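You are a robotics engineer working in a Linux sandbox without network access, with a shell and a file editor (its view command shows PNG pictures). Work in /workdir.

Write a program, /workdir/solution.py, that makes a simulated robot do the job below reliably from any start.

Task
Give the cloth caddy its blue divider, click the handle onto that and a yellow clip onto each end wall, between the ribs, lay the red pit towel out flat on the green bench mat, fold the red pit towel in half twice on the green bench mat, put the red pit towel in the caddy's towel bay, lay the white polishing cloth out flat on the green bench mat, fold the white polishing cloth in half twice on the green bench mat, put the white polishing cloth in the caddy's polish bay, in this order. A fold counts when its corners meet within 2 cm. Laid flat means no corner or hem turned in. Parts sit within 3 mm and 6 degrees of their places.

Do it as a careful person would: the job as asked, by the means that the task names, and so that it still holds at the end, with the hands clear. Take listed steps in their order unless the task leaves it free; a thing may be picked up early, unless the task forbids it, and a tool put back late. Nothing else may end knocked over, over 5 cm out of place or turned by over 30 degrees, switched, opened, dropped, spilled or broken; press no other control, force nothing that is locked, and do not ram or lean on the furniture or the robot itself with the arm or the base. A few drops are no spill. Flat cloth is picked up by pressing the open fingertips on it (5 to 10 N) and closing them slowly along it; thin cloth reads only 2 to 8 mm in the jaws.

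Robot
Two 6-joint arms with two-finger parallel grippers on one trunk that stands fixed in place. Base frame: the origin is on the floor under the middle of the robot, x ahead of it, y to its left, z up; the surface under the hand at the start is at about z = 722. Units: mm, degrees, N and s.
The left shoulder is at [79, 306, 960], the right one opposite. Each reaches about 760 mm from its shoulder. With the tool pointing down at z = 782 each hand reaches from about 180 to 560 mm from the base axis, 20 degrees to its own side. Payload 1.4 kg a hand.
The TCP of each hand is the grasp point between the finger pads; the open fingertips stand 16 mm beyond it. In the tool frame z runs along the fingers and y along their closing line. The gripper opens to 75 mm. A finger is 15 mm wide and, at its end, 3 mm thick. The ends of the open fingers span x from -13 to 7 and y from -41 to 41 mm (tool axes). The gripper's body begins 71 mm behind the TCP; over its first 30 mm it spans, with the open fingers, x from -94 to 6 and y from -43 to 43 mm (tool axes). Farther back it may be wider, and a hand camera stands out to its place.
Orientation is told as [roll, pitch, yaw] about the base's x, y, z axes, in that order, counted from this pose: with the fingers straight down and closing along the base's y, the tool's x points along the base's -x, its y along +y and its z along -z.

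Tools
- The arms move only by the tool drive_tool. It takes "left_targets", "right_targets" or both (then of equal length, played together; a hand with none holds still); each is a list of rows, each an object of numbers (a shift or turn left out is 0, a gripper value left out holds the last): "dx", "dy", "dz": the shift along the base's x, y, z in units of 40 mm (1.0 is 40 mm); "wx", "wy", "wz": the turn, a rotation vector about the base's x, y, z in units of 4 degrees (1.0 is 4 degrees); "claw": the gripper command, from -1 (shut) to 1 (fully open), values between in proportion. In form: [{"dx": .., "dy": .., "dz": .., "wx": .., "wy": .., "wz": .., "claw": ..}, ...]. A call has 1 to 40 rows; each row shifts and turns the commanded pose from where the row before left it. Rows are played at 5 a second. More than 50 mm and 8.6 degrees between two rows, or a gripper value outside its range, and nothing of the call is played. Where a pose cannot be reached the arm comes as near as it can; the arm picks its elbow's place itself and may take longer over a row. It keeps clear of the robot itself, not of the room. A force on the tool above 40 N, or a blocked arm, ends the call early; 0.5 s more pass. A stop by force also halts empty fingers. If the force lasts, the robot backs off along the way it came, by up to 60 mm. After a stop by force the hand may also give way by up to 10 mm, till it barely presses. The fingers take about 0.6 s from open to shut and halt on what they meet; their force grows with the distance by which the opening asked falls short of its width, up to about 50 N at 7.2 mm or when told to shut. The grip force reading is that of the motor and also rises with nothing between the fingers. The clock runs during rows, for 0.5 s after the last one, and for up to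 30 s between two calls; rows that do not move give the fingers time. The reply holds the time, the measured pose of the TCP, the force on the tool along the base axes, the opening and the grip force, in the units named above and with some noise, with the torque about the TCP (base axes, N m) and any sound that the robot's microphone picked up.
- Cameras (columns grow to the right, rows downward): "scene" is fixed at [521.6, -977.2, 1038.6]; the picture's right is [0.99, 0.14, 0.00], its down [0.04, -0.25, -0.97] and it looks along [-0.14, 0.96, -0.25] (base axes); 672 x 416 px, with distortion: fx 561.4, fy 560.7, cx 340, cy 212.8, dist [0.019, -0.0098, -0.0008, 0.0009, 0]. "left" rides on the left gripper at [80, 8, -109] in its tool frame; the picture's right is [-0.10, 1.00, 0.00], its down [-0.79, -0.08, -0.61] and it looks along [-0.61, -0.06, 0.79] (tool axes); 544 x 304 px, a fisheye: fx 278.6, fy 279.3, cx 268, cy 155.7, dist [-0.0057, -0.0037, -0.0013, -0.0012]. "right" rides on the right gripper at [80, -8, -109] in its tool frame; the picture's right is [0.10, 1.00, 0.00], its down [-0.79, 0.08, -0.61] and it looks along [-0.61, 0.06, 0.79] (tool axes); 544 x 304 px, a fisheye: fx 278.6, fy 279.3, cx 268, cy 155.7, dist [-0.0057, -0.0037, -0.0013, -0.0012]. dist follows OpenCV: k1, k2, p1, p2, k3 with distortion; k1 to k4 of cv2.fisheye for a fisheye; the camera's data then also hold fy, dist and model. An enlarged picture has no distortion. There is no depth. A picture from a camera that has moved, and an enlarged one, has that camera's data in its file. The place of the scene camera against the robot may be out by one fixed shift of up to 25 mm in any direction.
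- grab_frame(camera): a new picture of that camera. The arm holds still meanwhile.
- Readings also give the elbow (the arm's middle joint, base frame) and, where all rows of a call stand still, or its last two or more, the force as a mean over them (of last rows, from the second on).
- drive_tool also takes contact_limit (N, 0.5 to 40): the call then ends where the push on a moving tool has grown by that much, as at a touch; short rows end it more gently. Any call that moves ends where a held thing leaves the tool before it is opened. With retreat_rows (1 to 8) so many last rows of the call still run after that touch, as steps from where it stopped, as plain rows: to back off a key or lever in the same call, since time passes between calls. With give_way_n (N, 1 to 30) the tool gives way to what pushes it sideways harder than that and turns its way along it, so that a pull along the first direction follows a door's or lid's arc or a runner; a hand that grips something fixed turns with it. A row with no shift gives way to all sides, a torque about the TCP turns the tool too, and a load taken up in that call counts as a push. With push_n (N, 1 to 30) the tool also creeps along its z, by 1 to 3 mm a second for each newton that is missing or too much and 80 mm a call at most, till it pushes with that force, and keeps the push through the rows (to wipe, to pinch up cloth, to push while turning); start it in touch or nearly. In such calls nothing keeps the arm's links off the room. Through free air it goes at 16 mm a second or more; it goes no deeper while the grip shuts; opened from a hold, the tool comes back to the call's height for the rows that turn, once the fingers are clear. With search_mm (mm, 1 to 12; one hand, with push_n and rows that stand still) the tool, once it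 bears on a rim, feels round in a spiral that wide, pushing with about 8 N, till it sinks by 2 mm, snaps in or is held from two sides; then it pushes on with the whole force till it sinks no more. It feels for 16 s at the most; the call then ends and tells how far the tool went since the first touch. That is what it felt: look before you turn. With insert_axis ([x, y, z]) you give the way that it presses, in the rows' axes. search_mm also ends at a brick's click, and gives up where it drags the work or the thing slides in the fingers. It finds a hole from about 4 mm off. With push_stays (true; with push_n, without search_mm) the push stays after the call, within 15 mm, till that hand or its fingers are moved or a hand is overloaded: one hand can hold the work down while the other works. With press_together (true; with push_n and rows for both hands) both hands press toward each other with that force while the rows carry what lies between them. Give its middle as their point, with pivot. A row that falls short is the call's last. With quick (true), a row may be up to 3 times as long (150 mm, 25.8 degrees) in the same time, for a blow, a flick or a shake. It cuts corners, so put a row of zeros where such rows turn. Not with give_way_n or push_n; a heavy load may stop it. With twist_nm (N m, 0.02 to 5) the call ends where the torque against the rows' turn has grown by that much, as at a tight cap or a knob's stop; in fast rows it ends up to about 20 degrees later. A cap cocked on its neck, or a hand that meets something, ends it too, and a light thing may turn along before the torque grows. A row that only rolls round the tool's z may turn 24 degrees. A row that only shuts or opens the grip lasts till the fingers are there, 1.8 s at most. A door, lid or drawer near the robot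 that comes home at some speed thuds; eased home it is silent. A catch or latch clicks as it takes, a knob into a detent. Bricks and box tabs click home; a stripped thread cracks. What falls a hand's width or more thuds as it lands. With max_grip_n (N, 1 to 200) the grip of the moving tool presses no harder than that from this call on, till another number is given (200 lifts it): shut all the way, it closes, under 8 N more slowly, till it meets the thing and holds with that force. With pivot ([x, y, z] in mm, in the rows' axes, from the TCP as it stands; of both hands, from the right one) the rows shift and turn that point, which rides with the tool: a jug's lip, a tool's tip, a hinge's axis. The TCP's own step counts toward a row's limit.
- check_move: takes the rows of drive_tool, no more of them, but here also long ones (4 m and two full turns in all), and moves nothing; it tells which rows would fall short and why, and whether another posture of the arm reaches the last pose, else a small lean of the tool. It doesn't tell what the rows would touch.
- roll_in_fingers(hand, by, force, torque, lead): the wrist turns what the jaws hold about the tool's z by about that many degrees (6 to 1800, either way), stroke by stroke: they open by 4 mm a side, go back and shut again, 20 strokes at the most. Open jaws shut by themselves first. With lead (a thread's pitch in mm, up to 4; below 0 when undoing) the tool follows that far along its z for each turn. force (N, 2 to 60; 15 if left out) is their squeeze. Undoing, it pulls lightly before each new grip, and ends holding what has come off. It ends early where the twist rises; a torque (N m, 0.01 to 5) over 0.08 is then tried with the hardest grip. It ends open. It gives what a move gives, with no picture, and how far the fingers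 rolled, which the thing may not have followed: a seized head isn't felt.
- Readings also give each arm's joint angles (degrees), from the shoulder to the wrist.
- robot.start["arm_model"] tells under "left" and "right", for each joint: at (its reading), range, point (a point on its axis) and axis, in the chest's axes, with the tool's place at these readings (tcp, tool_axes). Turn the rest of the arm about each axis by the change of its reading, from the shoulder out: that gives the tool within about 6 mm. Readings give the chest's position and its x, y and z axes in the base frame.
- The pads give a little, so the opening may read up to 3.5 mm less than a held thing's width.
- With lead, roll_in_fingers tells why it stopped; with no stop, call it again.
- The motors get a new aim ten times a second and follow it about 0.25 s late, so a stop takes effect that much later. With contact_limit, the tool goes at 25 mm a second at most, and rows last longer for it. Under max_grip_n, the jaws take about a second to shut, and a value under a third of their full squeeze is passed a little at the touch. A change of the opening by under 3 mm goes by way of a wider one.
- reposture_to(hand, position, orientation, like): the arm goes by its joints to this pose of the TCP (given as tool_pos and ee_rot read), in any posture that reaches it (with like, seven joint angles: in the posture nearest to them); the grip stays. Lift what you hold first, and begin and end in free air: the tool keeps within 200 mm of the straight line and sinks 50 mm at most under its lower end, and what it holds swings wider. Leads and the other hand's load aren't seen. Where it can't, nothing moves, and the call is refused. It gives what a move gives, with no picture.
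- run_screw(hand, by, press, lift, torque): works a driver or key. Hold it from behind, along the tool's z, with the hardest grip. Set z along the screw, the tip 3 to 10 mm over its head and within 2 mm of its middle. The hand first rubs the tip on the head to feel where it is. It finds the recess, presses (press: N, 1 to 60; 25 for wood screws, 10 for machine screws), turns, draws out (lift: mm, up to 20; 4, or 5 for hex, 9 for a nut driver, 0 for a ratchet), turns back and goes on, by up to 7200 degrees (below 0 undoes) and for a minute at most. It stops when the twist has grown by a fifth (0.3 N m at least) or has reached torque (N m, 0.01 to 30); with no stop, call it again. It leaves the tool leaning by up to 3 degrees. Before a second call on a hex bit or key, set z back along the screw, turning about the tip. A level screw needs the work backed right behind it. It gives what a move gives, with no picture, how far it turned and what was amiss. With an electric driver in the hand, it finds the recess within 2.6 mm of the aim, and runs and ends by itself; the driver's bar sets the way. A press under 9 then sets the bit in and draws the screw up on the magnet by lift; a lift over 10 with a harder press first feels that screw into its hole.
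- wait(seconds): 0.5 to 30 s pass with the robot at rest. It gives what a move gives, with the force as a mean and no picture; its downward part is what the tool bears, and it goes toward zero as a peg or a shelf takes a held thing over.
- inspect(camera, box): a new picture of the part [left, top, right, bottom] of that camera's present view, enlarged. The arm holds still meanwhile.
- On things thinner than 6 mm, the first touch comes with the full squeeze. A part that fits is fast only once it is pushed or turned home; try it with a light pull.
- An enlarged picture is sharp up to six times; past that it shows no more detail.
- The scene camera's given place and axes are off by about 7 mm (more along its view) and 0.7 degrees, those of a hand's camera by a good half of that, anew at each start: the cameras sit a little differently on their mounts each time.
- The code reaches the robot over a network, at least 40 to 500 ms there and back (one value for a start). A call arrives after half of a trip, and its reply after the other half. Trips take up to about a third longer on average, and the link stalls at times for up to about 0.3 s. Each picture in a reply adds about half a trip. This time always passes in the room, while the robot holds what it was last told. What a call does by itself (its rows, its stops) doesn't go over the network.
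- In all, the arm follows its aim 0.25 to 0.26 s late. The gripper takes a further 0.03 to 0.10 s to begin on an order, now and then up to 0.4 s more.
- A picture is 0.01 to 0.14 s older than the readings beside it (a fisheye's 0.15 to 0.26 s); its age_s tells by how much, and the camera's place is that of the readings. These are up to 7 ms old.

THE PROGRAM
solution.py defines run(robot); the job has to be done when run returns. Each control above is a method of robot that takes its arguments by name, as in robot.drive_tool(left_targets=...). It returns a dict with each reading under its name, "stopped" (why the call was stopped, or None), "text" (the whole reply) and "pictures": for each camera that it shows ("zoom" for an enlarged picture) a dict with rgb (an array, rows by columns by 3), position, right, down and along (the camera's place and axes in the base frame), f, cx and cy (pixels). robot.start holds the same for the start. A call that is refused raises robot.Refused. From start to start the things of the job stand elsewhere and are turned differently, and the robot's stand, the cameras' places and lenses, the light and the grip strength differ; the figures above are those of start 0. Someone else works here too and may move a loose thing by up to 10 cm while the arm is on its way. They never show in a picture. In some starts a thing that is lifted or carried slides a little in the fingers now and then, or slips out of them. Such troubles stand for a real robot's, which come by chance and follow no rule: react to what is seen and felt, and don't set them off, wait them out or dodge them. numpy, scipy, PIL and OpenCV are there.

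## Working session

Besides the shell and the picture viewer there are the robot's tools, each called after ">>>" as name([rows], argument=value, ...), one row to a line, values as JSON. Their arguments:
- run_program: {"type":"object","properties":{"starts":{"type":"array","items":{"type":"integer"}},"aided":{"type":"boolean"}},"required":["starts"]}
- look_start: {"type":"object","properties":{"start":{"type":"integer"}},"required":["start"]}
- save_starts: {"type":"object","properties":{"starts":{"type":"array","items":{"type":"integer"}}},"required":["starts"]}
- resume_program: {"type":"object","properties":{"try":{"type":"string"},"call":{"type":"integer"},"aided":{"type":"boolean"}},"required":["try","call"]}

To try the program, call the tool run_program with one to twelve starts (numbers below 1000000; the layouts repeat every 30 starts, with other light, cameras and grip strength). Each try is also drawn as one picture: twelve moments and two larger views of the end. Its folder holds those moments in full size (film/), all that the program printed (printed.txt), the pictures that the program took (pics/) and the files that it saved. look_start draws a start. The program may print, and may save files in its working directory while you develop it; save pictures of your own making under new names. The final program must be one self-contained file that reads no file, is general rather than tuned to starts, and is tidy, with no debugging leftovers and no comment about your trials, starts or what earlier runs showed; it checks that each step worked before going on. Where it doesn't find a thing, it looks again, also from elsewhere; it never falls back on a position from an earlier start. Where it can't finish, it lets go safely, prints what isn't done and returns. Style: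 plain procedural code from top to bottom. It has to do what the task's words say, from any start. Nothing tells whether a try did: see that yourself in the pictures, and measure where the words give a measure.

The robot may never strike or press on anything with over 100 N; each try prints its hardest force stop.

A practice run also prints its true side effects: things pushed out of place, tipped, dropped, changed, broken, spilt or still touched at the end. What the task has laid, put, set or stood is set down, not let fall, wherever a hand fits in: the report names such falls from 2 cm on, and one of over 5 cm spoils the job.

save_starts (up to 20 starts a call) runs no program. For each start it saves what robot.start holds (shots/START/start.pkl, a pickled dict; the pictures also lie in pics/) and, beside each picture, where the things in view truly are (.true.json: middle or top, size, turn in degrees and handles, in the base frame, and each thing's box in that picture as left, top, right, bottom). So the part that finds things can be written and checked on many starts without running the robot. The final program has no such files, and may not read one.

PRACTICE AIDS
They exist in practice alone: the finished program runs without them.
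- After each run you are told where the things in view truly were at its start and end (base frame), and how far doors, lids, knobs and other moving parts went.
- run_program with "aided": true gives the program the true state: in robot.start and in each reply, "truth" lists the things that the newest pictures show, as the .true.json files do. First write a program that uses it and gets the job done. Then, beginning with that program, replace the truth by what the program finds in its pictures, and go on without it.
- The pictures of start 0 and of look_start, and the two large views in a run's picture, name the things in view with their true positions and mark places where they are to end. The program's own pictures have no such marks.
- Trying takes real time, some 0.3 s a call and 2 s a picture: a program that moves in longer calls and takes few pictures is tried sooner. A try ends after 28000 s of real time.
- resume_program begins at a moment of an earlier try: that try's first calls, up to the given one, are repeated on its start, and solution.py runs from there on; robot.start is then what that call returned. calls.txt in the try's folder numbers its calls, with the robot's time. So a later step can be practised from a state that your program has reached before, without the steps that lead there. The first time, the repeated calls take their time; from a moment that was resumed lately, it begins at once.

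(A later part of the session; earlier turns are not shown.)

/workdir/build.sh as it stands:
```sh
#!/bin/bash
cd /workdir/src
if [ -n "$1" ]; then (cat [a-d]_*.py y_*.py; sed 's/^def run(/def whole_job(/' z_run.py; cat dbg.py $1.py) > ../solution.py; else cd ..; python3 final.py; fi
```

```bash
cd /workdir; sed -n 1,16p src/d_cloth.py; sed -n 440,800p src/d_cloth.py
```

```text
# ---------------------------------------------------------------- seeing cloth

CELL = 1.5  # the size of a pixel in a cloth's map
PATIENCE = 2000.0  # after so many seconds no cloth is laid out anew
EAST, NORTH = np.array([1.0, 0.0, 0.0]), np.array([0.0, 1.0, 0.0])
# Layer: how high one layer lies. Shadow: the contrast at a layer's edge. Aim: how far beyond the middle each hand pinches for the
# first fold. Skew: where the bottom corners should lie from the top ones after it, since thick layers shift in the second fold.
# Bite: how far the flap of the second fold unrolls beyond the fingertips. Trail: how far beyond the bay's middle they let go.
# Aside, slide: how far they keep from the corners' side of the bay, and go on that way at its floor, which draws drooping corners out.
# Release: how wide they open there. Fold, lift: the edge pinches for the second fold and for stowing.
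TOWEL = {'name': 'red pit towel', 'colour': 'red', 'bay': 'towel', 'side': 260.0, 'layer': 6.0, 'springy': True, 'shadow': 0.08,
         'aim': (-5, -11), 'skew': [[-8, -9], [4, -7]], 'bite': 51, 'trail': 30, 'aside': -8, 'slide': 18, 'release': 62,
         'fold': {'along': 56, 'depth': 56, 'rise': 9, 'shift': 1.7, 'force': 8},
         'lift': {'along': 44, 'depth': 54, 'rise': 25, 'shift': 1, 'force': 7}}
POLISHER = {'name': 'white polishing cloth', 'colour': 'white', 'bay': 'polish', 'side': 258.0, 'layer': 2.0, 'springy': False, 'shadow': 0.04,
            'aim': (-2, -9), 'skew': [[0, -2], [2, -2]], 'bite': 40, 'trail': 46, 'aside': 15, 'slide': 0, 'release': 28,


def lay(ends, way, drop, drag):
    """Lays cloth that hangs by a drop down along a way, so that the fingertips end as given (point, rotation)."""
    for back, height, step in ((drop + drag, drop + 30, 35), (drop + drag, drop + 16, 5), (drop + drag - 60, drop - 22, 22), (30, 42, 26), (0, 0, 16)):
        carry_cloth({hand: (at_height(point - way * back, max(MAT_TOP + height, point[2])), rotation) for hand, (point, rotation) in ends.items()}, step)
    return carried(list(ends))


def smooth_out(pinch, way, level, force, share):
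    """Undoes a pinch that has been brought just over its place: the fingers open along the cloth while the hand goes on by a share of that."""
    hand, gap = pinch['hand'], min(75, pinch['gap'] + 6)
    note_held('placed', [pinch])
    carry_cloth({hand: (at_height(place(goal(hand), TIP), level), goal(hand)[1])}, 7, push=-force * UP)
    out = goal(hand)[1][:, 1] * pinch['side'] * FLAT
    shift_hands([hand], (out - 2 * min(0, out @ way) * way) * share * gap, 5, claw=gap)
    shift_hands([hand], 5 * UP, push=np.zeros(3))
    drop_cloth([hand], gap)


# ---------------------------------------------------------------- laying cloth out flat

def pinch_point(shape, target, across, margin):
    """The point nearest to a target at which both open fingertips stand on the cloth, or None."""
    points = ground(at_height(target, MAT_TOP), 39 + length(across), CELL).reshape(-1, 3)
    points = points[np.minimum(depth_at(shape, points + across), depth_at(shape, points - across)) >= margin]
    return points[length(points - target).argmin()] if len(points) else None


def tip_pinches(hand, shape, tip, margin=7):
    """The ways for a hand to pinch up a tip of the cloth. The jaws close along a hem: a pinch along the diagonal kinks a corner."""
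    found = []
    for angle in range(-75, 91, 15):
        across = yaw(angle) @ tip['inward'] * 23
        point = pinch_point(shape, tip['point'], across, margin)
        for pinch in [] if point is None else touches(hand, point + across, point - across):
            found.append(dict(pinch, tip=tip['point'], inward=tip['inward'], shift=min(1, 1.4 * np.cos(np.radians(angle))),
                              cost=pinch['cost'] + (length(point - tip['point']) - 5) / 15 + max(0, 30 - abs(angle)) / 8))
    return found


def cheapest(cloth, pinches):
    if not pinches:
        raise RuntimeError(f"the {cloth['name']} lies out of reach")
    return min(pinches, key=lambda pinch: pinch['cost'])


def pull_in(cloth, shape):
    """Draws the cloth's nearest corner onto the mat, where the left hand reaches it."""
    pinch = cheapest(cloth, [dict(pinch, cost=pinch['cost'] - 5 * tip['likeness'] - pinch['shift'] + length(tip['point'] - on_mat(0, 400)) / 25)
                             for tip in cloth_tips(shape) for pinch in tip_pinches('right', shape, tip)])
    target = on_mat(np.clip(local(frame('mat'), pinch['inner'])[0] / 2 - 65, -80, 50), 20, 14)
    way = unit((target - pinch['inner']) * FLAT)
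    rotation = yaw(np.clip(wrap(bearing(way) - bearing(-pinch['inward'])), -60, 60)) @ upright(pinch['pose'][1])
    if pinch_up([pinch]):
        shift_hands(['right'], 25 * UP + 25 * way)
        carry_cloth({'right': (target - 30 * way + 15 * UP, rotation)}, 30)
        carry_cloth({'right': (target, rotation)}, 16)
        if carried(['right']):
            smooth_out(pinch, way, MAT_TOP + 3, 2, 0.5)


def drag_out(cloth, shape, corner=None):
    """Lifts the cloth by one tip with the right hand and trails it out across the mat. A corner hangs lowest and lands first.

    Given a corner of folded cloth, it pinches well inside of that, where only the top layer comes up."""
    tips_seen = cloth_tips(shape) if corner is None else sorted(cloth_tips(shape), key=lambda tip: length(tip['point'] - corner))[:1]
    pinch = cheapest(cloth, [dict(pinch, cost=pinch['cost'] - 4 * tip['likeness'] - pinch['shift'] - length(tip['point'] - shape['middle']) / 25)
                             for tip in tips_seen for pinch in tip_pinches('right', shape, tip, 7 if corner is None else 22)])
    if corner is not None:
        pinch.update(pose=raised(pinch['pose'], cloth['layer'] / shape['open']), force=3.5)
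    if not pinch_up([pinch]):
        return
    way = frame('mat')[1] @ yaw(-38)[:, 0]
    rotation = yaw(wrap(bearing(way) - bearing(pinch['inward']), 180)) @ upright(pinch['pose'][1])
    carry_cloth({'right': (at_height((pinch['tip'] + shape['middle']) / 2, MAT_TOP + 290), upright(pinch['pose'][1]))})
    if lay({'right': (work_spot() + 175 * way + 18 * UP, rotation)}, way, 1.41 * cloth['side'] - 50, 10):
        drop_cloth(['right'], 36, 22 * way)


def hem_merit(cloth, shape, tips_seen, first, second):
    """How likely two tips are to be the ends of one hem, and how clean and long that is."""
    count, apart = len(shape['outline']), length(first['point'] - second['point'])
    arc, share = wrap(second['index'] - first['index'], count), apart / cloth['side']
    between = sum(tip['likeness'] for tip in tips_seen if 0 < wrap(tip['index'] - first['index'], count) / arc < 1)
    corners = first['likeness'] * second['likeness'] + 0.25 * max(first['likeness'], second['likeness'])
    return corners * np.interp(share, [0.3, 0.9, 0.99, 1.05, 1.2, 1.5], [0.25, 0.75, 1, 1, 0.1, 0.05]) / (between + min(abs(arc) / apart, 2))


def choose_corners(cloth, shape):
    """The pinches on the two tips that are likeliest to be the ends of one hem, or None."""
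    tips_seen = cloth_tips(shape)
    note_tips(cloth, tips_seen)
    pairs = [(hem_merit(cloth, shape, tips_seen, left, right), left, right) for left in tips_seen for right in tips_seen
             if length(left['point'] - right['point']) > 95 and abs(wrap(bearing(left['point'] - right['point']) - 110)) < 100]
    best, ways = (0.02, None), {}
    for merit, left, right in sorted(pairs, key=lambda pair: -pair[0]):
        if merit <= best[0]:
            break
        line, options = unit(left['point'] - right['point']), []
        for hand, tip in zip(SIDE, (left, right)):
            if (hand, tip['index']) not in ways:
                ways[hand, tip['index']] = tip_pinches(hand, shape, tip)
            options.append([])
            for pinch in ways[hand, tip['index']]:
                spin = wrap(bearing(-pinch['pose'][1][:, 0]) + 90 - bearing(line) - outward(hand, work_spot() + 115 * SIDE[hand] * NORTH))
                options[-1].append(dict(pinch, cost=pinch['cost'] + 4 * (pinch['pose'][1][:, 1] @ line) ** 2 + max(0, abs(spin) - 102) / 15))
        cost, pinches = best_pair(*options)
        merit *= np.exp(-max(0, cost - 4) / 14) if pinches else 0
        if merit > best[0]:
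            best = merit, pinches
            note('pair', merit, cost, left['id'], right['id'])
    return best[1]


def stretch(middle, rotations, width, most):
    """Draws the hands apart until the cloth between them is taut. Gives their distance then."""
    across = frame('mat')[1][:, 1]
    for _ in range(9):
        width = min(width + 26, most)
        carry_cloth({hand: (middle + SIDE[hand] * across * width / 2, rotations[hand]) for hand in SIDE}, 9)
        play()
        apart = length(tips('left') - tips('right'))
        if apart < width - 11 or width == most or not all(has_cloth(hand) for hand in SIDE):
            break
    return apart


def spread(cloth, shape, pinches):
    """Lifts the cloth by two tips, stretches it between the hands and lays it on the mat. Gives the side that was held, if it was a hem.

    Springy cloth is turned over, so that the pinched hem ends on top and flips open."""
    left, right = (pinch['tip'] for pinch in pinches)
    ahead, across = frame('mat')[1][:, 0], frame('mat')[1][:, 1]
    swing = yaw(bearing(across) - bearing(left - right))
    away = (swing @ (pinches[0]['inward'] + pinches[1]['inward']) @ ahead < -0.2) != cloth['springy']
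    way = ahead if away else -ahead
    if not pinch_up(pinches):
        return None
    rotations = {pinch['hand']: swing @ pinch['pose'][1] for pinch in pinches}
    width, slack = length(tips('left') - tips('right')), cloth['side'] - length(left - right)
    if shape['open'] > 0.7 and slack < 12:
        width += min(slack, 4)
    else:
        width, middle = max(120, width - 8), work_spot() - 30 * way + 280 * UP
        shift_hands(SIDE, np.clip(shape['middle'] - (left + right) / 2, -50, 50) * FLAT + 130 * UP)
        carry_cloth({hand: (middle + SIDE[hand] * across * width / 2, rotations[hand]) for hand in SIDE})
        width = stretch(middle, rotations, width, cloth['side'] + 30) - 2
    inset = np.mean([abs(swing @ (pinch['inner'] - pinch['tip']) @ ahead) for pinch in pinches])
    note('spread', width, inset, 'away', away, round(bearing(left - right)))
    if not all(has_cloth(hand) for hand in SIDE):
        put_back(list(SIDE))
        return None
    if width > cloth['side'] + 6:
        ends = {hand: (work_spot() + yaw(15) @ (SIDE[hand] * across * width / 2 - 60 * ahead) + 22 * UP, yaw(15) @ rotations[hand]) for hand in SIDE}
        if lay(ends, -yaw(15) @ ahead, 0.8 * cloth['side'], 30):
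            drop_cloth(list(SIDE), 36, -12 * ahead)
        return None
    middle = on_mat(np.clip((430 if away else 412) - frame('mat')[0][0], -24, 24), 5, 20) + way * (cloth['side'] / 2 - inset - 10)
    if not lay({hand: (middle + SIDE[hand] * across * width / 2, rotations[hand]) for hand in SIDE}, way, cloth['side'] - inset, 65):
        return None
    note_held('placed', pinches)
    drop_cloth(list(SIDE), 32, (50 if cloth['springy'] else 28) * way)
    return 1 + 2 * away if width > 205 else None


def wipes(hand, start, stroke):
    """The ways to press the shut fingertips on a point and draw them by a stroke, each with its cost. A stroke ends short of the caddy."""
    found, shape, boxes = [], upper_hand(hand, 0), obstacles()
    if not in_caddy(start):
        toward = frame('caddy')[1][:, 1]
        stroke = stroke - np.clip(local(frame('caddy'), start + stroke)[1] + CADDY[1] / 2 + 30, 0, max(0, stroke @ toward)) * toward
    for angle in outward(hand, start) + np.array([0, 45, 70, 90, 110, 135]):
        for touch in touches(hand, start - 2 * yaw(angle)[:, 0], start + 2 * yaw(angle)[:, 0]):
            cost, beyond = (strain(hand, shifted(touch['pose'], stroke + more * unit(stroke)), shape, boxes)[0] for more in (0, 22))
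            if cost < 120:
                found.append(dict(touch, stroke=stroke, cost=touch['cost'] + cost / 30 + np.sqrt(beyond) / 5))
    return found


def choose_wipes(starts, strokes):
    """The wipes for one or two strokes. Where two hands don't fit, the strokes are shortened, or else one hand works in the middle."""
    left = int((starts[-1] - starts[0]) @ [-0.4, 1, 0] > 0)
    for share in (1, 0.75, 0.55) if len(starts) == 2 else ():
        _, pair = best_pair(wipes('left', starts[left], share * strokes[left]), wipes('right', starts[1 - left], share * strokes[1 - left]))
        if pair:
            return pair
    hands = SIDE if local(frame('mat'), starts[0])[1] > MAT[1] / 2 else ['right']
    return sorted((touch for hand in hands for touch in wipes(hand, starts.mean(0), strokes.mean(0))), key=lambda touch: touch['cost'])[:1]


def draw_along(starts, strokes, force=3.5):
    """Presses on the cloth at one or two points and draws it by a stroke at each. A hand that sticks eases its pressure."""
    chosen = choose_wipes(np.array(starts), np.broadcast_to(strokes * FLAT, np.shape(starts)))
    strokes = {touch['hand']: touch['stroke'] for touch in chosen}
    note_wipe(chosen)
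    if not chosen or not approach(chosen):
        return
    shift_hands(strokes, -11 * UP, 5, push=-force * UP)
    play()
    ends = {hand: tips(hand) + stroke + 0.7 * force * unit(stroke) for hand, stroke in strokes.items()}
    before = dict.fromkeys(strokes, np.inf)
    for attempt in range(10):
        rests, aims = {hand: (ends[hand] - tips(hand)) * FLAT for hand in strokes}, {}
        note_stroke(attempt, rests, strokes)
        for hand, rest in rests.items():
            lag, left = (place(goal(hand), TIP) - tips(hand)) * FLAT, rest @ unit(strokes[hand])
            if left > 2 + 0.04 * length(strokes[hand]):
                ends[hand] += UP * (before[hand] - left < min(8, left / 2))
                before[hand], S['push'][hand] = left, force * (0.9 * unit(strokes[hand]) - UP)
                aims[hand] = at_height(tips(hand) + (lag + rest) * min(1, 52 / length(lag + rest)), ends[hand][2]), goal(hand)[1]
        if aims:
            carry_cloth(aims, 11)
        if not aims or not play():
            break
    for hand in strokes:
        relax(hand)
    shift_hands(strokes, 10 * UP)
    shift_hands(strokes, 40 * UP, 25)
    play()


def shortfalls(cloth, shape):
    """The open cloth's corners, and for each side its outward direction and by how much it may be turned in."""
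    outline = shape['outline']
    corners = outermost(shape, four_sides(shape)[0])
    angle = wrap(cv2.minAreaRect(np.float32(outline[:, :2]))[2], 90)
    normals = np.array([yaw(angle + quarter)[:, 0] for quarter in (90, 180, 270, 0)])
    reaches, marks = outline @ normals.T, length(outline - corners[:, None]).argmin(1)
    hems = [np.roll(reaches[:, side], -marks[side])[:(marks[(side + 1) % 4] - marks[side]) % len(outline) + 1] for side in range(4)]
    narrowness = np.maximum(0, cloth['side'] - 2 - reaches.max(0) - np.roll(reaches.max(0), 2))
    return corners, normals, reaches.max(0) - [hem.min() for hem in hems] + narrowness


def room_beyond(shape, way, overhang):
    """How far the cloth can be drawn along a way before its hem overhangs the mat by so much or leaves the hands' reach."""
    room = MAT[:2] @ np.abs(way[:2]) / 2 / np.abs(way[:2]).sum() + overhang - ((shape['outline'] - on_mat(0, 0)) @ way).max()
    return min(room, shape['outline'][:, 0].min() - 250) if way[0] < -0.7 else room


def pull_out(cloth, shape, side, least):
    """Draws the cloth by the corners of one side, at least so far and on toward the middle of the mat. That pulls ridges out."""
    corners = outermost(shape, four_sides(shape)[0])
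    ends, others, way = corners[[side, (side + 1) % 4]], corners[[side - 1, side - 2]], frame('mat')[1] @ yaw(90 + 90 * side)[:, 0]
    starts = [pinch_point(shape, corner, np.zeros(3), 13) for corner in ends]
    if all(start is not None for start in starts):
        along, now = np.cross(UP, way), ends @ way
        line = max(now.mean() + least, work_spot() @ way + cloth['side'] / 2, (others @ way).max() + cloth['side'] + 6)
        shifts = np.maximum(min(line, now.max() + room_beyond(shape, way, 14 if least else -2)) - now, 3)
        across = np.clip((work_spot() - ends.mean(0)) @ along, -shifts.min() / 3, shifts.min() / 3)
        slack = np.clip(cloth['side'] + 1 - length(ends[1] - ends[0]), 0, 24)
        draw_along(starts, np.outer(shifts, way) + np.outer([across - slack / 2, across + slack / 2], along))


def push_in(shape, side, gap, distance):
    """Draws the cloth inward from behind a hem. That unrolls the hem if it is tucked under, and leaves a ridge to be pulled out."""
    corners = outermost(shape, four_sides(shape)[0])
    ends, others = corners[[side, (side + 1) % 4]], corners[[side - 1, side - 2]]
    inward = unit((others - ends).sum(0))
    starts = (ends + (gap + 42) * unit(others - ends) + 20 * unit(ends[::-1] - ends)) * FLAT + MAT_TOP * UP
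    draw_along(starts, distance * inward)


def tidy(cloth, shape, suspicion):
    """Works on the side of the open cloth that seems most turned in, and suspects that side less afterwards."""
    _, normals, gaps = shortfalls(cloth, shape)
    side = np.argmax(gaps + suspicion)
    distance, suspicion[side] = np.clip(2 * gaps[side] + 14, 30, 80), -8
    room = room_beyond(shape, -normals[side], 14)
    note('tidy', gaps, side, distance, room)
    if room > 0.9 * distance:
        pull_out(cloth, shape, (side + 2) % 4, min(room, distance + 10))
    else:
        push_in(shape, side, gaps[side], distance)
    shape = see_cloth(cloth, work_spot())
    if not lies_flat(cloth, shape):
        pull_out(cloth, shape, side, 0)
        shape = see_cloth(cloth, work_spot())
    return shape


def unevenness(cloth, shape, blunt):
    """How far the outline is from that of the flat cloth: up to 1 with no corner or hem turned in. Blunt: by how much a corner may be."""
    corners, stray = four_sides(shape)
    points = outermost(shape, corners)
    sharpness = [max([bend for bend, point in zip(bends(shape['outline'], 12), shape['outline']) if length(point - corner) < 6]) for corner in points]
    note('uneven', sides_of(points), length(points[:2] - points[2:]), np.array(sharpness))
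    return max((1 - shape['open']) / 0.05, stray / 11, (cloth['side'] - sides_of(points).min()) / 12, (90 - min(sharpness)) / blunt)


def on_the_mat(shape):
    return (np.abs(local(frame('mat'), shape['outline'])[:, :2]) < MAT[:2] / 2 + 5).all()


def lies_flat(cloth, shape, efforts=0):
    """Whether the cloth lies flat on the mat. What outlasts many efforts is taken for a lasting kink, so the test eases with them."""
    return shape['open'] > 0.9 and on_the_mat(shape) and unevenness(cloth, shape, min(28 + 5 * efforts, 50)) < min(1 + 0.06 * efforts, 1.3)


def nearly_flat(cloth, shape):
    """Whether the cloth lies open and about square on the mat, so that drawing it along may do the rest."""
    if shape['open'] < 0.7 or length((shape['middle'] - on_mat(0, 0)) * FLAT) > 80:
        return False
    corners, normals, gaps = shortfalls(cloth, shape)
    return gaps.max() < 62 and abs(bearing(normals[3])) < 18 and four_sides(shape)[1] < 24


def misplacement(shape):
    """The side by which to draw the open cloth toward its working place, or None if it lies near enough."""
    x, y, _ = work_spot() - shape['middle']
    excess = np.array([y - 24, -x - 24, -y - 14, x - 30])
    return excess.argmax() if excess.max() > 0 else None


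def lay_flat(cloth, shape):
    """Works on the cloth until it lies open and flat on the mat. Gives its map."""
    suspicion, tidied, efforts, stalled, before = np.zeros(4), 0, 0, 0, 0
    for attempt in range(26):
        if lies_flat(cloth, shape, efforts):
            if misplacement(shape) is None:
                return shape
            pull_out(cloth, shape, misplacement(shape), 0)
            shape = see_cloth(cloth, work_spot())
            continue
        note_attempt(attempt, shape)
        if S['reply']['time_s'] > PATIENCE:
            raise RuntimeError('the job has taken too long')
        if tidied < 3 + (shape['open'] > 0.95) and nearly_flat(cloth, shape):
            shape, tidied, efforts = tidy(cloth, shape, suspicion), tidied + 1, efforts + 1
            continue
        stalled = stalled + (1 if shape['open'] < 0.62 else 0.7) if shape['open'] < min(before + 0.06, 0.85) else 0
        tidied, before, near = 0, shape['open'], work_spot()
        pinches = stalled < 2 and choose_corners(cloth, shape)
        if pinches:
            suspicion = 8.0 * (np.arange(4) == spread(cloth, shape, pinches))
        elif length(shape['middle'] - work_spot()) > 210:
            pull_in(cloth, shape)
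            near, before = (2 * near + shape['middle']) / 3, 0
        else:
            drag_out(cloth, shape)
            before = 0
        shape = see_cloth(cloth, near)
    raise RuntimeError(f"the {cloth['name']} would not lie flat")


# ---------------------------------------------------------------- folding and stowing

def top_pinches(hand, point, jaws, inward):
    """The ways to pinch up a ridge at a point, with the jaws closing about along a line. A leaning hand reaches in farther."""
    found = []
    for off in range(-20, 21, 10):
        half = yaw(off) @ jaws * 28
        for touch in touches(hand, point - half, point + half):
            shift = 8 * touch['pose'][1][:, 2] * FLAT
            found.append(dict(touch, pose=shifted(touch['pose'], shift), balls=touch['balls'] + shift + 1.2 * half,
                              cost=touch['cost'] + (off / 12) ** 2, inward=inward, shift=0))
    return found


def edge_point(shape, point, inward):
    """Where a line through a point enters the cloth's outline."""
```

```bash
cd /workdir; sed -n 800,1200p src/d_cloth.py
```

```text
    """Where a line through a point enters the cloth's outline."""
    edge = shape['outline'][np.abs((shape['outline'] - point) @ np.cross(inward, UP)) < 32]
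    return point + inward * np.percentile((edge - point) @ inward, 25) if len(edge) else point


def first_fold(cloth, shape, middle, way):
    """Pinches up both ends of the open cloth's middle line, lifts till the halves hang together, and lays them down along a way.

    Tells whether the hands got hold of it."""
    corners = outermost(shape, four_sides(shape)[0])
    ends = np.array([corners[0] + corners[1], corners[2] + corners[3]]) / 2
    line, options = unit(ends[0] - ends[1]), []
    ahead, swing = np.cross(line, UP), yaw(wrap(bearing(way) + 90 - bearing(line), 180))
    for hand, end, beyond, inset in zip(SIDE, ends, cloth['aim'], (9, 11)):
        inward = -SIDE[hand] * line
        point = at_height(edge_point(shape, end + beyond * ahead, inward) + inset * inward, MAT_TOP + cloth['layer'])
        options.append(top_pinches(hand, point, ahead, inward))
    pinches = best_pair(*options)[1]
    if not pinches or not pinch_up(pinches, True):
        return False
    half, drop = length(tips('left') - tips('right')) / 2 + 0.5, cloth['side'] / 2 - pinches[0]['gap'] / 2 + 4
    lead = middle + way * (drop - cloth['side'] / 4) + (8 + 2 * cloth['layer']) * UP
    shift_hands(SIDE, (drop - 10) * UP, 22)
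    if lay({pinch['hand']: (lead + SIDE[pinch['hand']] * half * swing @ line, swing @ pinch['pose'][1]) for pinch in pinches}, way, drop + 3, 60):
        note_held('placed', pinches)
        drop_cloth(list(SIDE), 22 + 2 * cloth['layer'], 30 * way)
    return True


def square_up(cloth, middle, ahead):
    """Draws the top hem of the once folded cloth onto the bottom one. Gives the map and both hems, or None if their corners won't meet."""
    for attempt in range(5):
        shape = see_cloth(cloth, middle + 30 * ahead, 2)
        if not 0.44 < shape['open'] < 0.66 or four_sides(shape, ahead)[1] > 40 or sides_of(four_sides(shape, ahead)[0])[3] < 220:
            return None
        top, bottom = hems(look_closer(shape, shape['middle'] + 45 * ahead, 160), shape, cloth, ahead)
        note_hems(cloth, top, bottom, shape)
        along = unit(top[1] - top[0])
        out = np.cross(along, UP)
        strokes = (bottom - top) * FLAT - np.dot(cloth['skew'], [out, along])
        if length(strokes).max() < 8.5 + 2 * attempt and length(bottom - top).max() < 17:
            return shape, top, bottom
        if attempt < 4:
            back, astray = strokes @ out < -4, length(strokes) > min(7, length(strokes).max() - 1)
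            starts = top + np.outer([14, -14], along) - np.outer(np.where(back, 80, 16), out) + 0.5 * cloth['layer'] * UP
            strokes = strokes + 3 * unit(strokes) if cloth['springy'] else strokes * (1 - 0.3 * back[:, None])
            draw_along(starts[astray], strokes[astray], 1.8)
    return None


def edge_pinches(hand, point, inward, style):
    """The ways to pinch up all layers at a point of the outline: one fingertip stands on the mat, the other on the cloth."""
    found = []
    for share in (1, 0.6):
        outer, inner = at_height(point - 6 * inward, MAT_TOP), at_height(point + style['depth'] * inward, MAT_TOP + share * style['rise'])
        found = found or [dict(touch, inward=inward, **style) for touch in touches(hand, inner, outer)]
    return found


def comb(cloth, end, way, reach=60, room=8):
    """Sweeps the open fingertips just over folded cloth toward a point of its loose end, which lays over what still stands up."""
    start, half = at_height(end - reach * way, MAT_TOP + 4 * cloth['layer'] + room), 36 * np.cross(UP, way)
    touch = cheapest(cloth, touches('right', start - half, start + half))
    plan('right', raised(touch['pose'], 45), touch['gap'])
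    hover('right', touch['pose'], 14)
    play()
    dip('right', tips('right')[2] - start[2], 2)
    shift_hands(['right'], (reach + 2) * way, 10)
    shift_hands(['right'], 50 * UP, 25)
    play()


def fold_over(cloth, shape, way):
    """Pinches up both layers at one end of the strip and carries them over to the other end. Tells whether it got that far."""
    corners, _ = four_sides(shape, way)
    moving, staying, along = unit(corners[1] - corners[2]), unit(corners[0] - corners[3]), cloth['fold']['along']
    start, target = edge_point(shape, corners[2] + along * moving, way), edge_point(shape, corners[3] + (along - 6 + cloth['layer']) * staying, -way)
    way = unit(target - start)
    twist = np.clip(wrap(bearing(staying) - bearing(moving - 2 * (moving @ way) * way)), -8, 8)
    pinch = min(edge_pinches('right', start, way, cloth['fold']), key=lambda pinch: pinch['cost'], default=None)
    if not pinch or not pinch_up([pinch], True):
        return False
    start = at_height(tips('right'), MAT_TOP + 6)
    end = at_height(target - cloth['bite'] * way, MAT_TOP + 22 + 2 * cloth['layer'])
    for angle in np.radians([30, 60, 90, 120, 150, 180]):
        share = (1 - np.cos(angle)) / 2
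        carry_cloth({'right': (start + share * (end - start) + 0.37 * length(end - start) * np.sin(angle) * UP,
                               yaw(twist * share) @ turn(np.cross(UP, way) * 50 * share) @ upright(pinch['pose'][1]))}, 20)
    if not carried(['right']):
        return False
    note_held('placed', [pinch], tips('right') - end)
    drop_cloth(['right'], away=40 * way)
    note_stack(cloth, 'fold')
    if not cloth['springy']:
        comb(cloth, target - (along - 54) * staying, way)
    return True


def widest(points):
    return length(points[..., None, :] - points[..., None, :, :]).max(axis=(-1, -2))


def drawn(cloth, stack, strokes):
    """Where the four corners of a stack, from the bottom up, come to lie after strokes on its top: the lower layers follow in part."""
    follows = [0, 0.75, 0.93, 1] if cloth['springy'] else np.clip(length(strokes)[..., None] / 45, [0, 0.1, 0.2, 1], [0, 0.1, 0.8, 1])
    return stack + np.array(follows)[..., None] * strokes[..., None, :]


def close_up(cloth, way, below):
    """Draws the flap of the twice folded cloth over the two corners below it. Gives the map and how far apart the four corners lie."""
    inward, strokes, stack = np.cross(UP, way), ground(np.zeros(3), 50, 2).reshape(-1, 3), None
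    strokes = strokes[strokes @ way > -7 if cloth['springy'] else length(strokes) < 21]
    for attempt in range(4):
        shape = see_cloth(cloth, at_height(below[0] + 56 * (inward - way), MAT_TOP), 4)
        corners, stray = four_sides(shape, way)
        if not 0.2 < shape['open'] < 0.33 or stray > 30:
            return shape, np.inf
        view = look_closer(shape, (corners[3] + shape['middle']) / 2, 95)
        top, end, side = loose_corners(view, shape, cloth, way) * FLAT
        if shape['open'] < 0.22 or stray > 16 or edge_crosses(view, cloth, top, way):
            if attempt:
                return shape, np.inf
            for along in (82, 50):
                comb(cloth, corners[3] + along * inward, way, 86, 4)
            note_stack(cloth, 'combed')
            continue
        below = below if stack is None else drawn(cloth, stack, top - stack[3])[:2]
        third = end if ((end - below) @ way).min() > 3 else top + np.clip((end - top) @ way, 0, 6 + 2 * cloth['layer']) * way
        stack, gap = np.array([*below, third, top]), widest(np.array([*below, top, end, side]))
        stroke = strokes[np.argmin(widest(drawn(cloth, stack, strokes)) + 0.12 * length(strokes))]
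        note_stack(cloth, 'seen', shape, np.r_[stack, [end, side]], gap, stroke)
        if gap < 15 + attempt or attempt == 3 or widest(drawn(cloth, stack, stroke)) > widest(stack) - 3:
            break
        start = top + 34 * inward - (26 if stroke @ way > -4 else 60) * way
        draw_along([at_height(start, MAT_TOP + 3.5 * cloth['layer'])], stroke + 2 * cloth['springy'] * unit(stroke), 1.5)
    return shape, gap


def fold_twice(cloth, shape):
    """Folds the flat cloth in half twice. Gives its map and how far apart its corners lie then."""
    away, way = frame('mat')[1][:, 0], -frame('mat')[1][:, 1]
    middle = on_mat(np.clip(410 - frame('mat')[0][0], -60, 25), 8)
    note_fold(cloth)
    for _ in range(2) if first_fold(cloth, shape, middle, away) else ():
        strip = square_up(cloth, middle, -away)
        if not strip:
            break
        shape, top, bottom = strip
        note_stack(cloth, 'strip')
        if fold_over(cloth, shape, way):
            return close_up(cloth, way, np.array([bottom[1] - 0.8 * cloth['layer'] * way, top[1] - (2 + cloth['layer'] / 2) * way]) * FLAT)
    return see_cloth(cloth, middle), np.inf


def lay_and_fold(cloth):
    """Lays the cloth flat and folds it, afresh until its corners meet. Gives its map."""
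    shape = see_cloth(cloth, on_mat(70, -250))
    for limit in (20, 20, 20.5, 21, 22, 23, 24):
        shape, gap = fold_twice(cloth, lay_flat(cloth, shape))
        if gap < limit:
            print(f"The {cloth['name']} is folded; its corners measure {gap:.0f} mm apart, give or take 5.")
            return shape
        if shape['open'] < 0.7:
            drag_out(cloth, shape, on_mat(-120, -160))
            shape = see_cloth(cloth, work_spot())
    raise RuntimeError(f"the corners of the {cloth['name']} would not meet")


def carry_cost(pinch, end):
    """How awkward it is to take a pinch and to bring its fingertips to an end (point, rotation)."""
    hand = pinch['hand']
    if length(turn_vector(leaning(hand, *end)[1] @ end[1].T)) > 58:
        return 1000 + pinch['cost']
    poses, cost = roomy({hand: end}, 50, False)
    return cost + length(turn_vector(end[1].T @ poses[hand][1]) * [1, 1, 2]) / 3 + 3 * pinch['cost']


def lift_pinches(cloth, shape, point, inward):
    """A few different ways for either hand to pinch up all layers of the folded cloth."""
    found = [pinch for hand in SIDE for pinch in edge_pinches(hand, edge_point(shape, point, inward), inward, cloth['lift'])]
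    found.sort(key=lambda pinch: pinch['cost'])
    return [pinch for hand in SIDE for side in (1, -1) for pinch in [pinch for pinch in found if (pinch['hand'], pinch['side']) == (hand, side)][:4:3]]


def stow(cloth, shape, bay):
    """Pinches up the folded cloth by one side, lifts it clear of the rim and trails it down into its bay.

    Thick cloth is taken by its loose edges. Thin cloth, whose lowest layers a finger would slide over, is taken by its last fold."""
    corners = four_sides(shape, -frame('mat')[1][:, 1])[0][[0, 1, 2, 3] if cloth['springy'] else [1, 0, 3, 2]]
    inward, aside, options = unit(corners[1] + corners[2] - corners[0] - corners[3]), unit(corners[0] - corners[3]), []
    for pinch in lift_pinches(cloth, shape, corners[3] + cloth['lift']['along'] * aside, inward):
        offset = (pinch['inner'] - corners.mean(0)) * FLAT + cloth['aside'] * aside
        offset += (9 + 3.3 * cloth['layer']) * UP - (offset @ inward + cloth['trail']) * inward
        rotation = turn(10 * cloth['springy'] * np.cross(inward, UP)) @ upright(pinch['pose'][1])
        for quarter in (0, 90, -90, 180):
            swing = yaw(quarter + wrap(bearing(frame('caddy')[1][:, 0]) - bearing(inward), 90))
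            end = bay + swing @ offset, swing @ rotation
            options.append(dict(pinch, cost=carry_cost(pinch, end) + abs(quarter) / 30, end=end, onward=-swing @ inward, aside=swing @ aside))
    pinch = cheapest(cloth, options)
    if not pinch_up([pinch]):
        return
    hand, onward, (point, rotation) = pinch['hand'], pinch['onward'], pinch['end']
    drop = ((corners - tips(hand)) @ inward).max() + 6
    note('stow', pinch['cost'], hand, onward, drop)
    shift_hands([hand], 0.8 * drop * UP + 0.3 * drop * inward, 20)
    shift_hands([hand], (TABLE + drop + 104 - place(goal(hand), TIP)[2]) * UP)
    carry_cloth({hand: (at_height(point - (cloth['trail'] + 40) * onward, TABLE + drop + 104), rotation)}, 28)
    if not carried([hand]):
        return
    note_held('hanging', [pinch])
    for ahead, height in ((-40, drop + 30), (-74, drop + 10), (-30, drop - 16), (cloth['trail'] - 12, 36), (cloth['trail'], 0)):
        carry_cloth({hand: (at_height(point + (ahead - cloth['trail']) * onward, max(FLOOR + height, point[2])), rotation)}, 14)
    level = FLOOR + 6 + 2 * cloth['layer']
    for slide in (0, cloth['slide']):
        carry_cloth({hand: (at_height(point + slide * pinch['aside'], level), rotation)}, 6)
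    play()
    smooth_out(dict(pinch, gap=cloth['release']), onward, level, 0, 0.1)


def see_bay(cloth):
    """Looks into the cloth's bay. Gives the share of its floor that the cloth covers, and the points of its rim that the cloth hangs over."""
    park('right')
    travel('left', sight_pose('left', bay_of(cloth), 290, slant=0.1), 75)
    stagger()
    view = look('left', BELOW)
    loosen('caddy', 3)
    locate(view, 20, least=0.35)
    bay, axes = bay_of(cloth), frame('caddy')[1]
    shows = tint(view, cloth['colour']) > 0
    if cloth['colour'] == 'white':  # it is warmer and brighter than the caddy
        rgb = cv2.blur(view['rgb'], (5, 5))
        looks = np.dstack([(rgb[..., 0] - rgb[..., 2]) / (rgb.mean(2) + 10), rgb.mean(2)])
        caddy = looks[shows & cover(view, place(frame('caddy'), box_corners([170, 178, 44], [-BAY[cloth['bay']], 0, TABLE + 22])))]
        shows &= (looks > np.median(caddy, 0) * [1, 1.1] + [0.05, 0]).all(2)
    shows = cv2.morphologyEx(np.float32(shows), cv2.MORPH_OPEN, np.ones((9, 9)))
    grid = ground(np.zeros(3), 92, 4) @ axes.T
    beyond = np.abs(grid @ axes).max(2)
    rim = (bay + (RIM - FLOOR) * UP + grid)[beyond > 90]
    note_bay(view, shows, rim)
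    return np.nanmean(sample(shows, project(view, bay + 3 * cloth['layer'] * UP + grid))[beyond < 82]), rim[sample(shows, project(view, rim[None]))[0] > 0.5]


def bay_of(cloth):
    return place(frame('caddy'), [BAY[cloth['bay']], 0, FLOOR])


def settle(cloth):
    """Draws the stowed cloth off the rim of its bay, where it hangs over that. Tells whether it lies in the bay."""
    for attempt in range(4):
        share, over = see_bay(cloth)
        note('bay', share, len(over))
        if share < 0.15 or len(over) < 4 or attempt == 3:
            break
        inward = unit((bay_of(cloth) - over.mean(0)) * FLAT)
        draw_along([bay_of(cloth) - 20 * inward + 3.5 * cloth['layer'] * UP], 32 * inward, 3)
    if share >= 0.15 and len(over) > 30:
        raise RuntimeError(f"the {cloth['name']} hangs out of its bay")
    return share >= 0.15


def put_away(cloth):
    """Lays a cloth out, folds it and puts it into its bay. If it doesn't get there, begins again."""
    for _ in range(3):
        stow(cloth, lay_and_fold(cloth), bay_of(cloth))
        note_stack(cloth, 'stowed')
        if settle(cloth):
            return
    raise RuntimeError(f"the {cloth['name']} could not be put into its bay")


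# ---------------------------------------------------------------- the job
```

```bash
cd /workdir; cat final.py; ./build.sh; wc solution.py; python3 -m py_compile solution.py; grep -n "note\|truth\|MOCK\|'id'" solution.py | head; sed -n 1,30p solution.py; cat mk.sh; grep -h "HEMS" runs/02[6-9]_start*/log.txt | wc -l
```

```text
import glob,re,sys
s=''.join(open(f).read() for p in('[a-d]','y','z') for f in sorted(glob.glob(f'src/{p}_*.py')))
s=re.sub(r'^ *note\w*\(.*\)\n','',s,flags=re.M)
assert not re.search(r'\bnote\w*\(',s)
compile(s,'s','exec');open('solution.py','w').write(s)
  2570  17202 131289 solution.py
"""Assembles the cloth caddy, then lays out, folds and stows the towel and the polishing cloth.

Lengths are in mm, angles in degrees. A pose is a pair (position, rotation matrix) in the base frame.
"""
import re

import cv2
import numpy as np
from scipy.linalg import block_diag
from scipy.spatial.transform import Rotation

# ---------------------------------------------------------------- geometry

UP = np.array([0.0, 0.0, 1.0])
FLAT = np.array([1.0, 1.0, 0.0])
S = {}  # what the program knows at present; filled by begin()


def turn(vector):
    return cv2.Rodrigues(np.radians(np.array(vector, float)))[0]


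def yaw(angle):
    return turn([0, 0, angle])


def turn_vector(rotation):
    return Rotation.from_matrix(rotation).as_rotvec(degrees=True)


#!/bin/bash
# mock runs on two cores
a=();b=();i=0;for s in "$@"; do if ((i%2)); then b+=($s); else a+=($s); fi; i=$((i+1)); done
timeout 560 python3 mock.py "${a[@]}" > /tmp/m1.txt 2>&1 &
timeout 560 python3 mock.py "${b[@]}" > /tmp/m2.txt 2>&1; wait; cat /tmp/m1.txt /tmp/m2.txt | cut -c1-520
172
```

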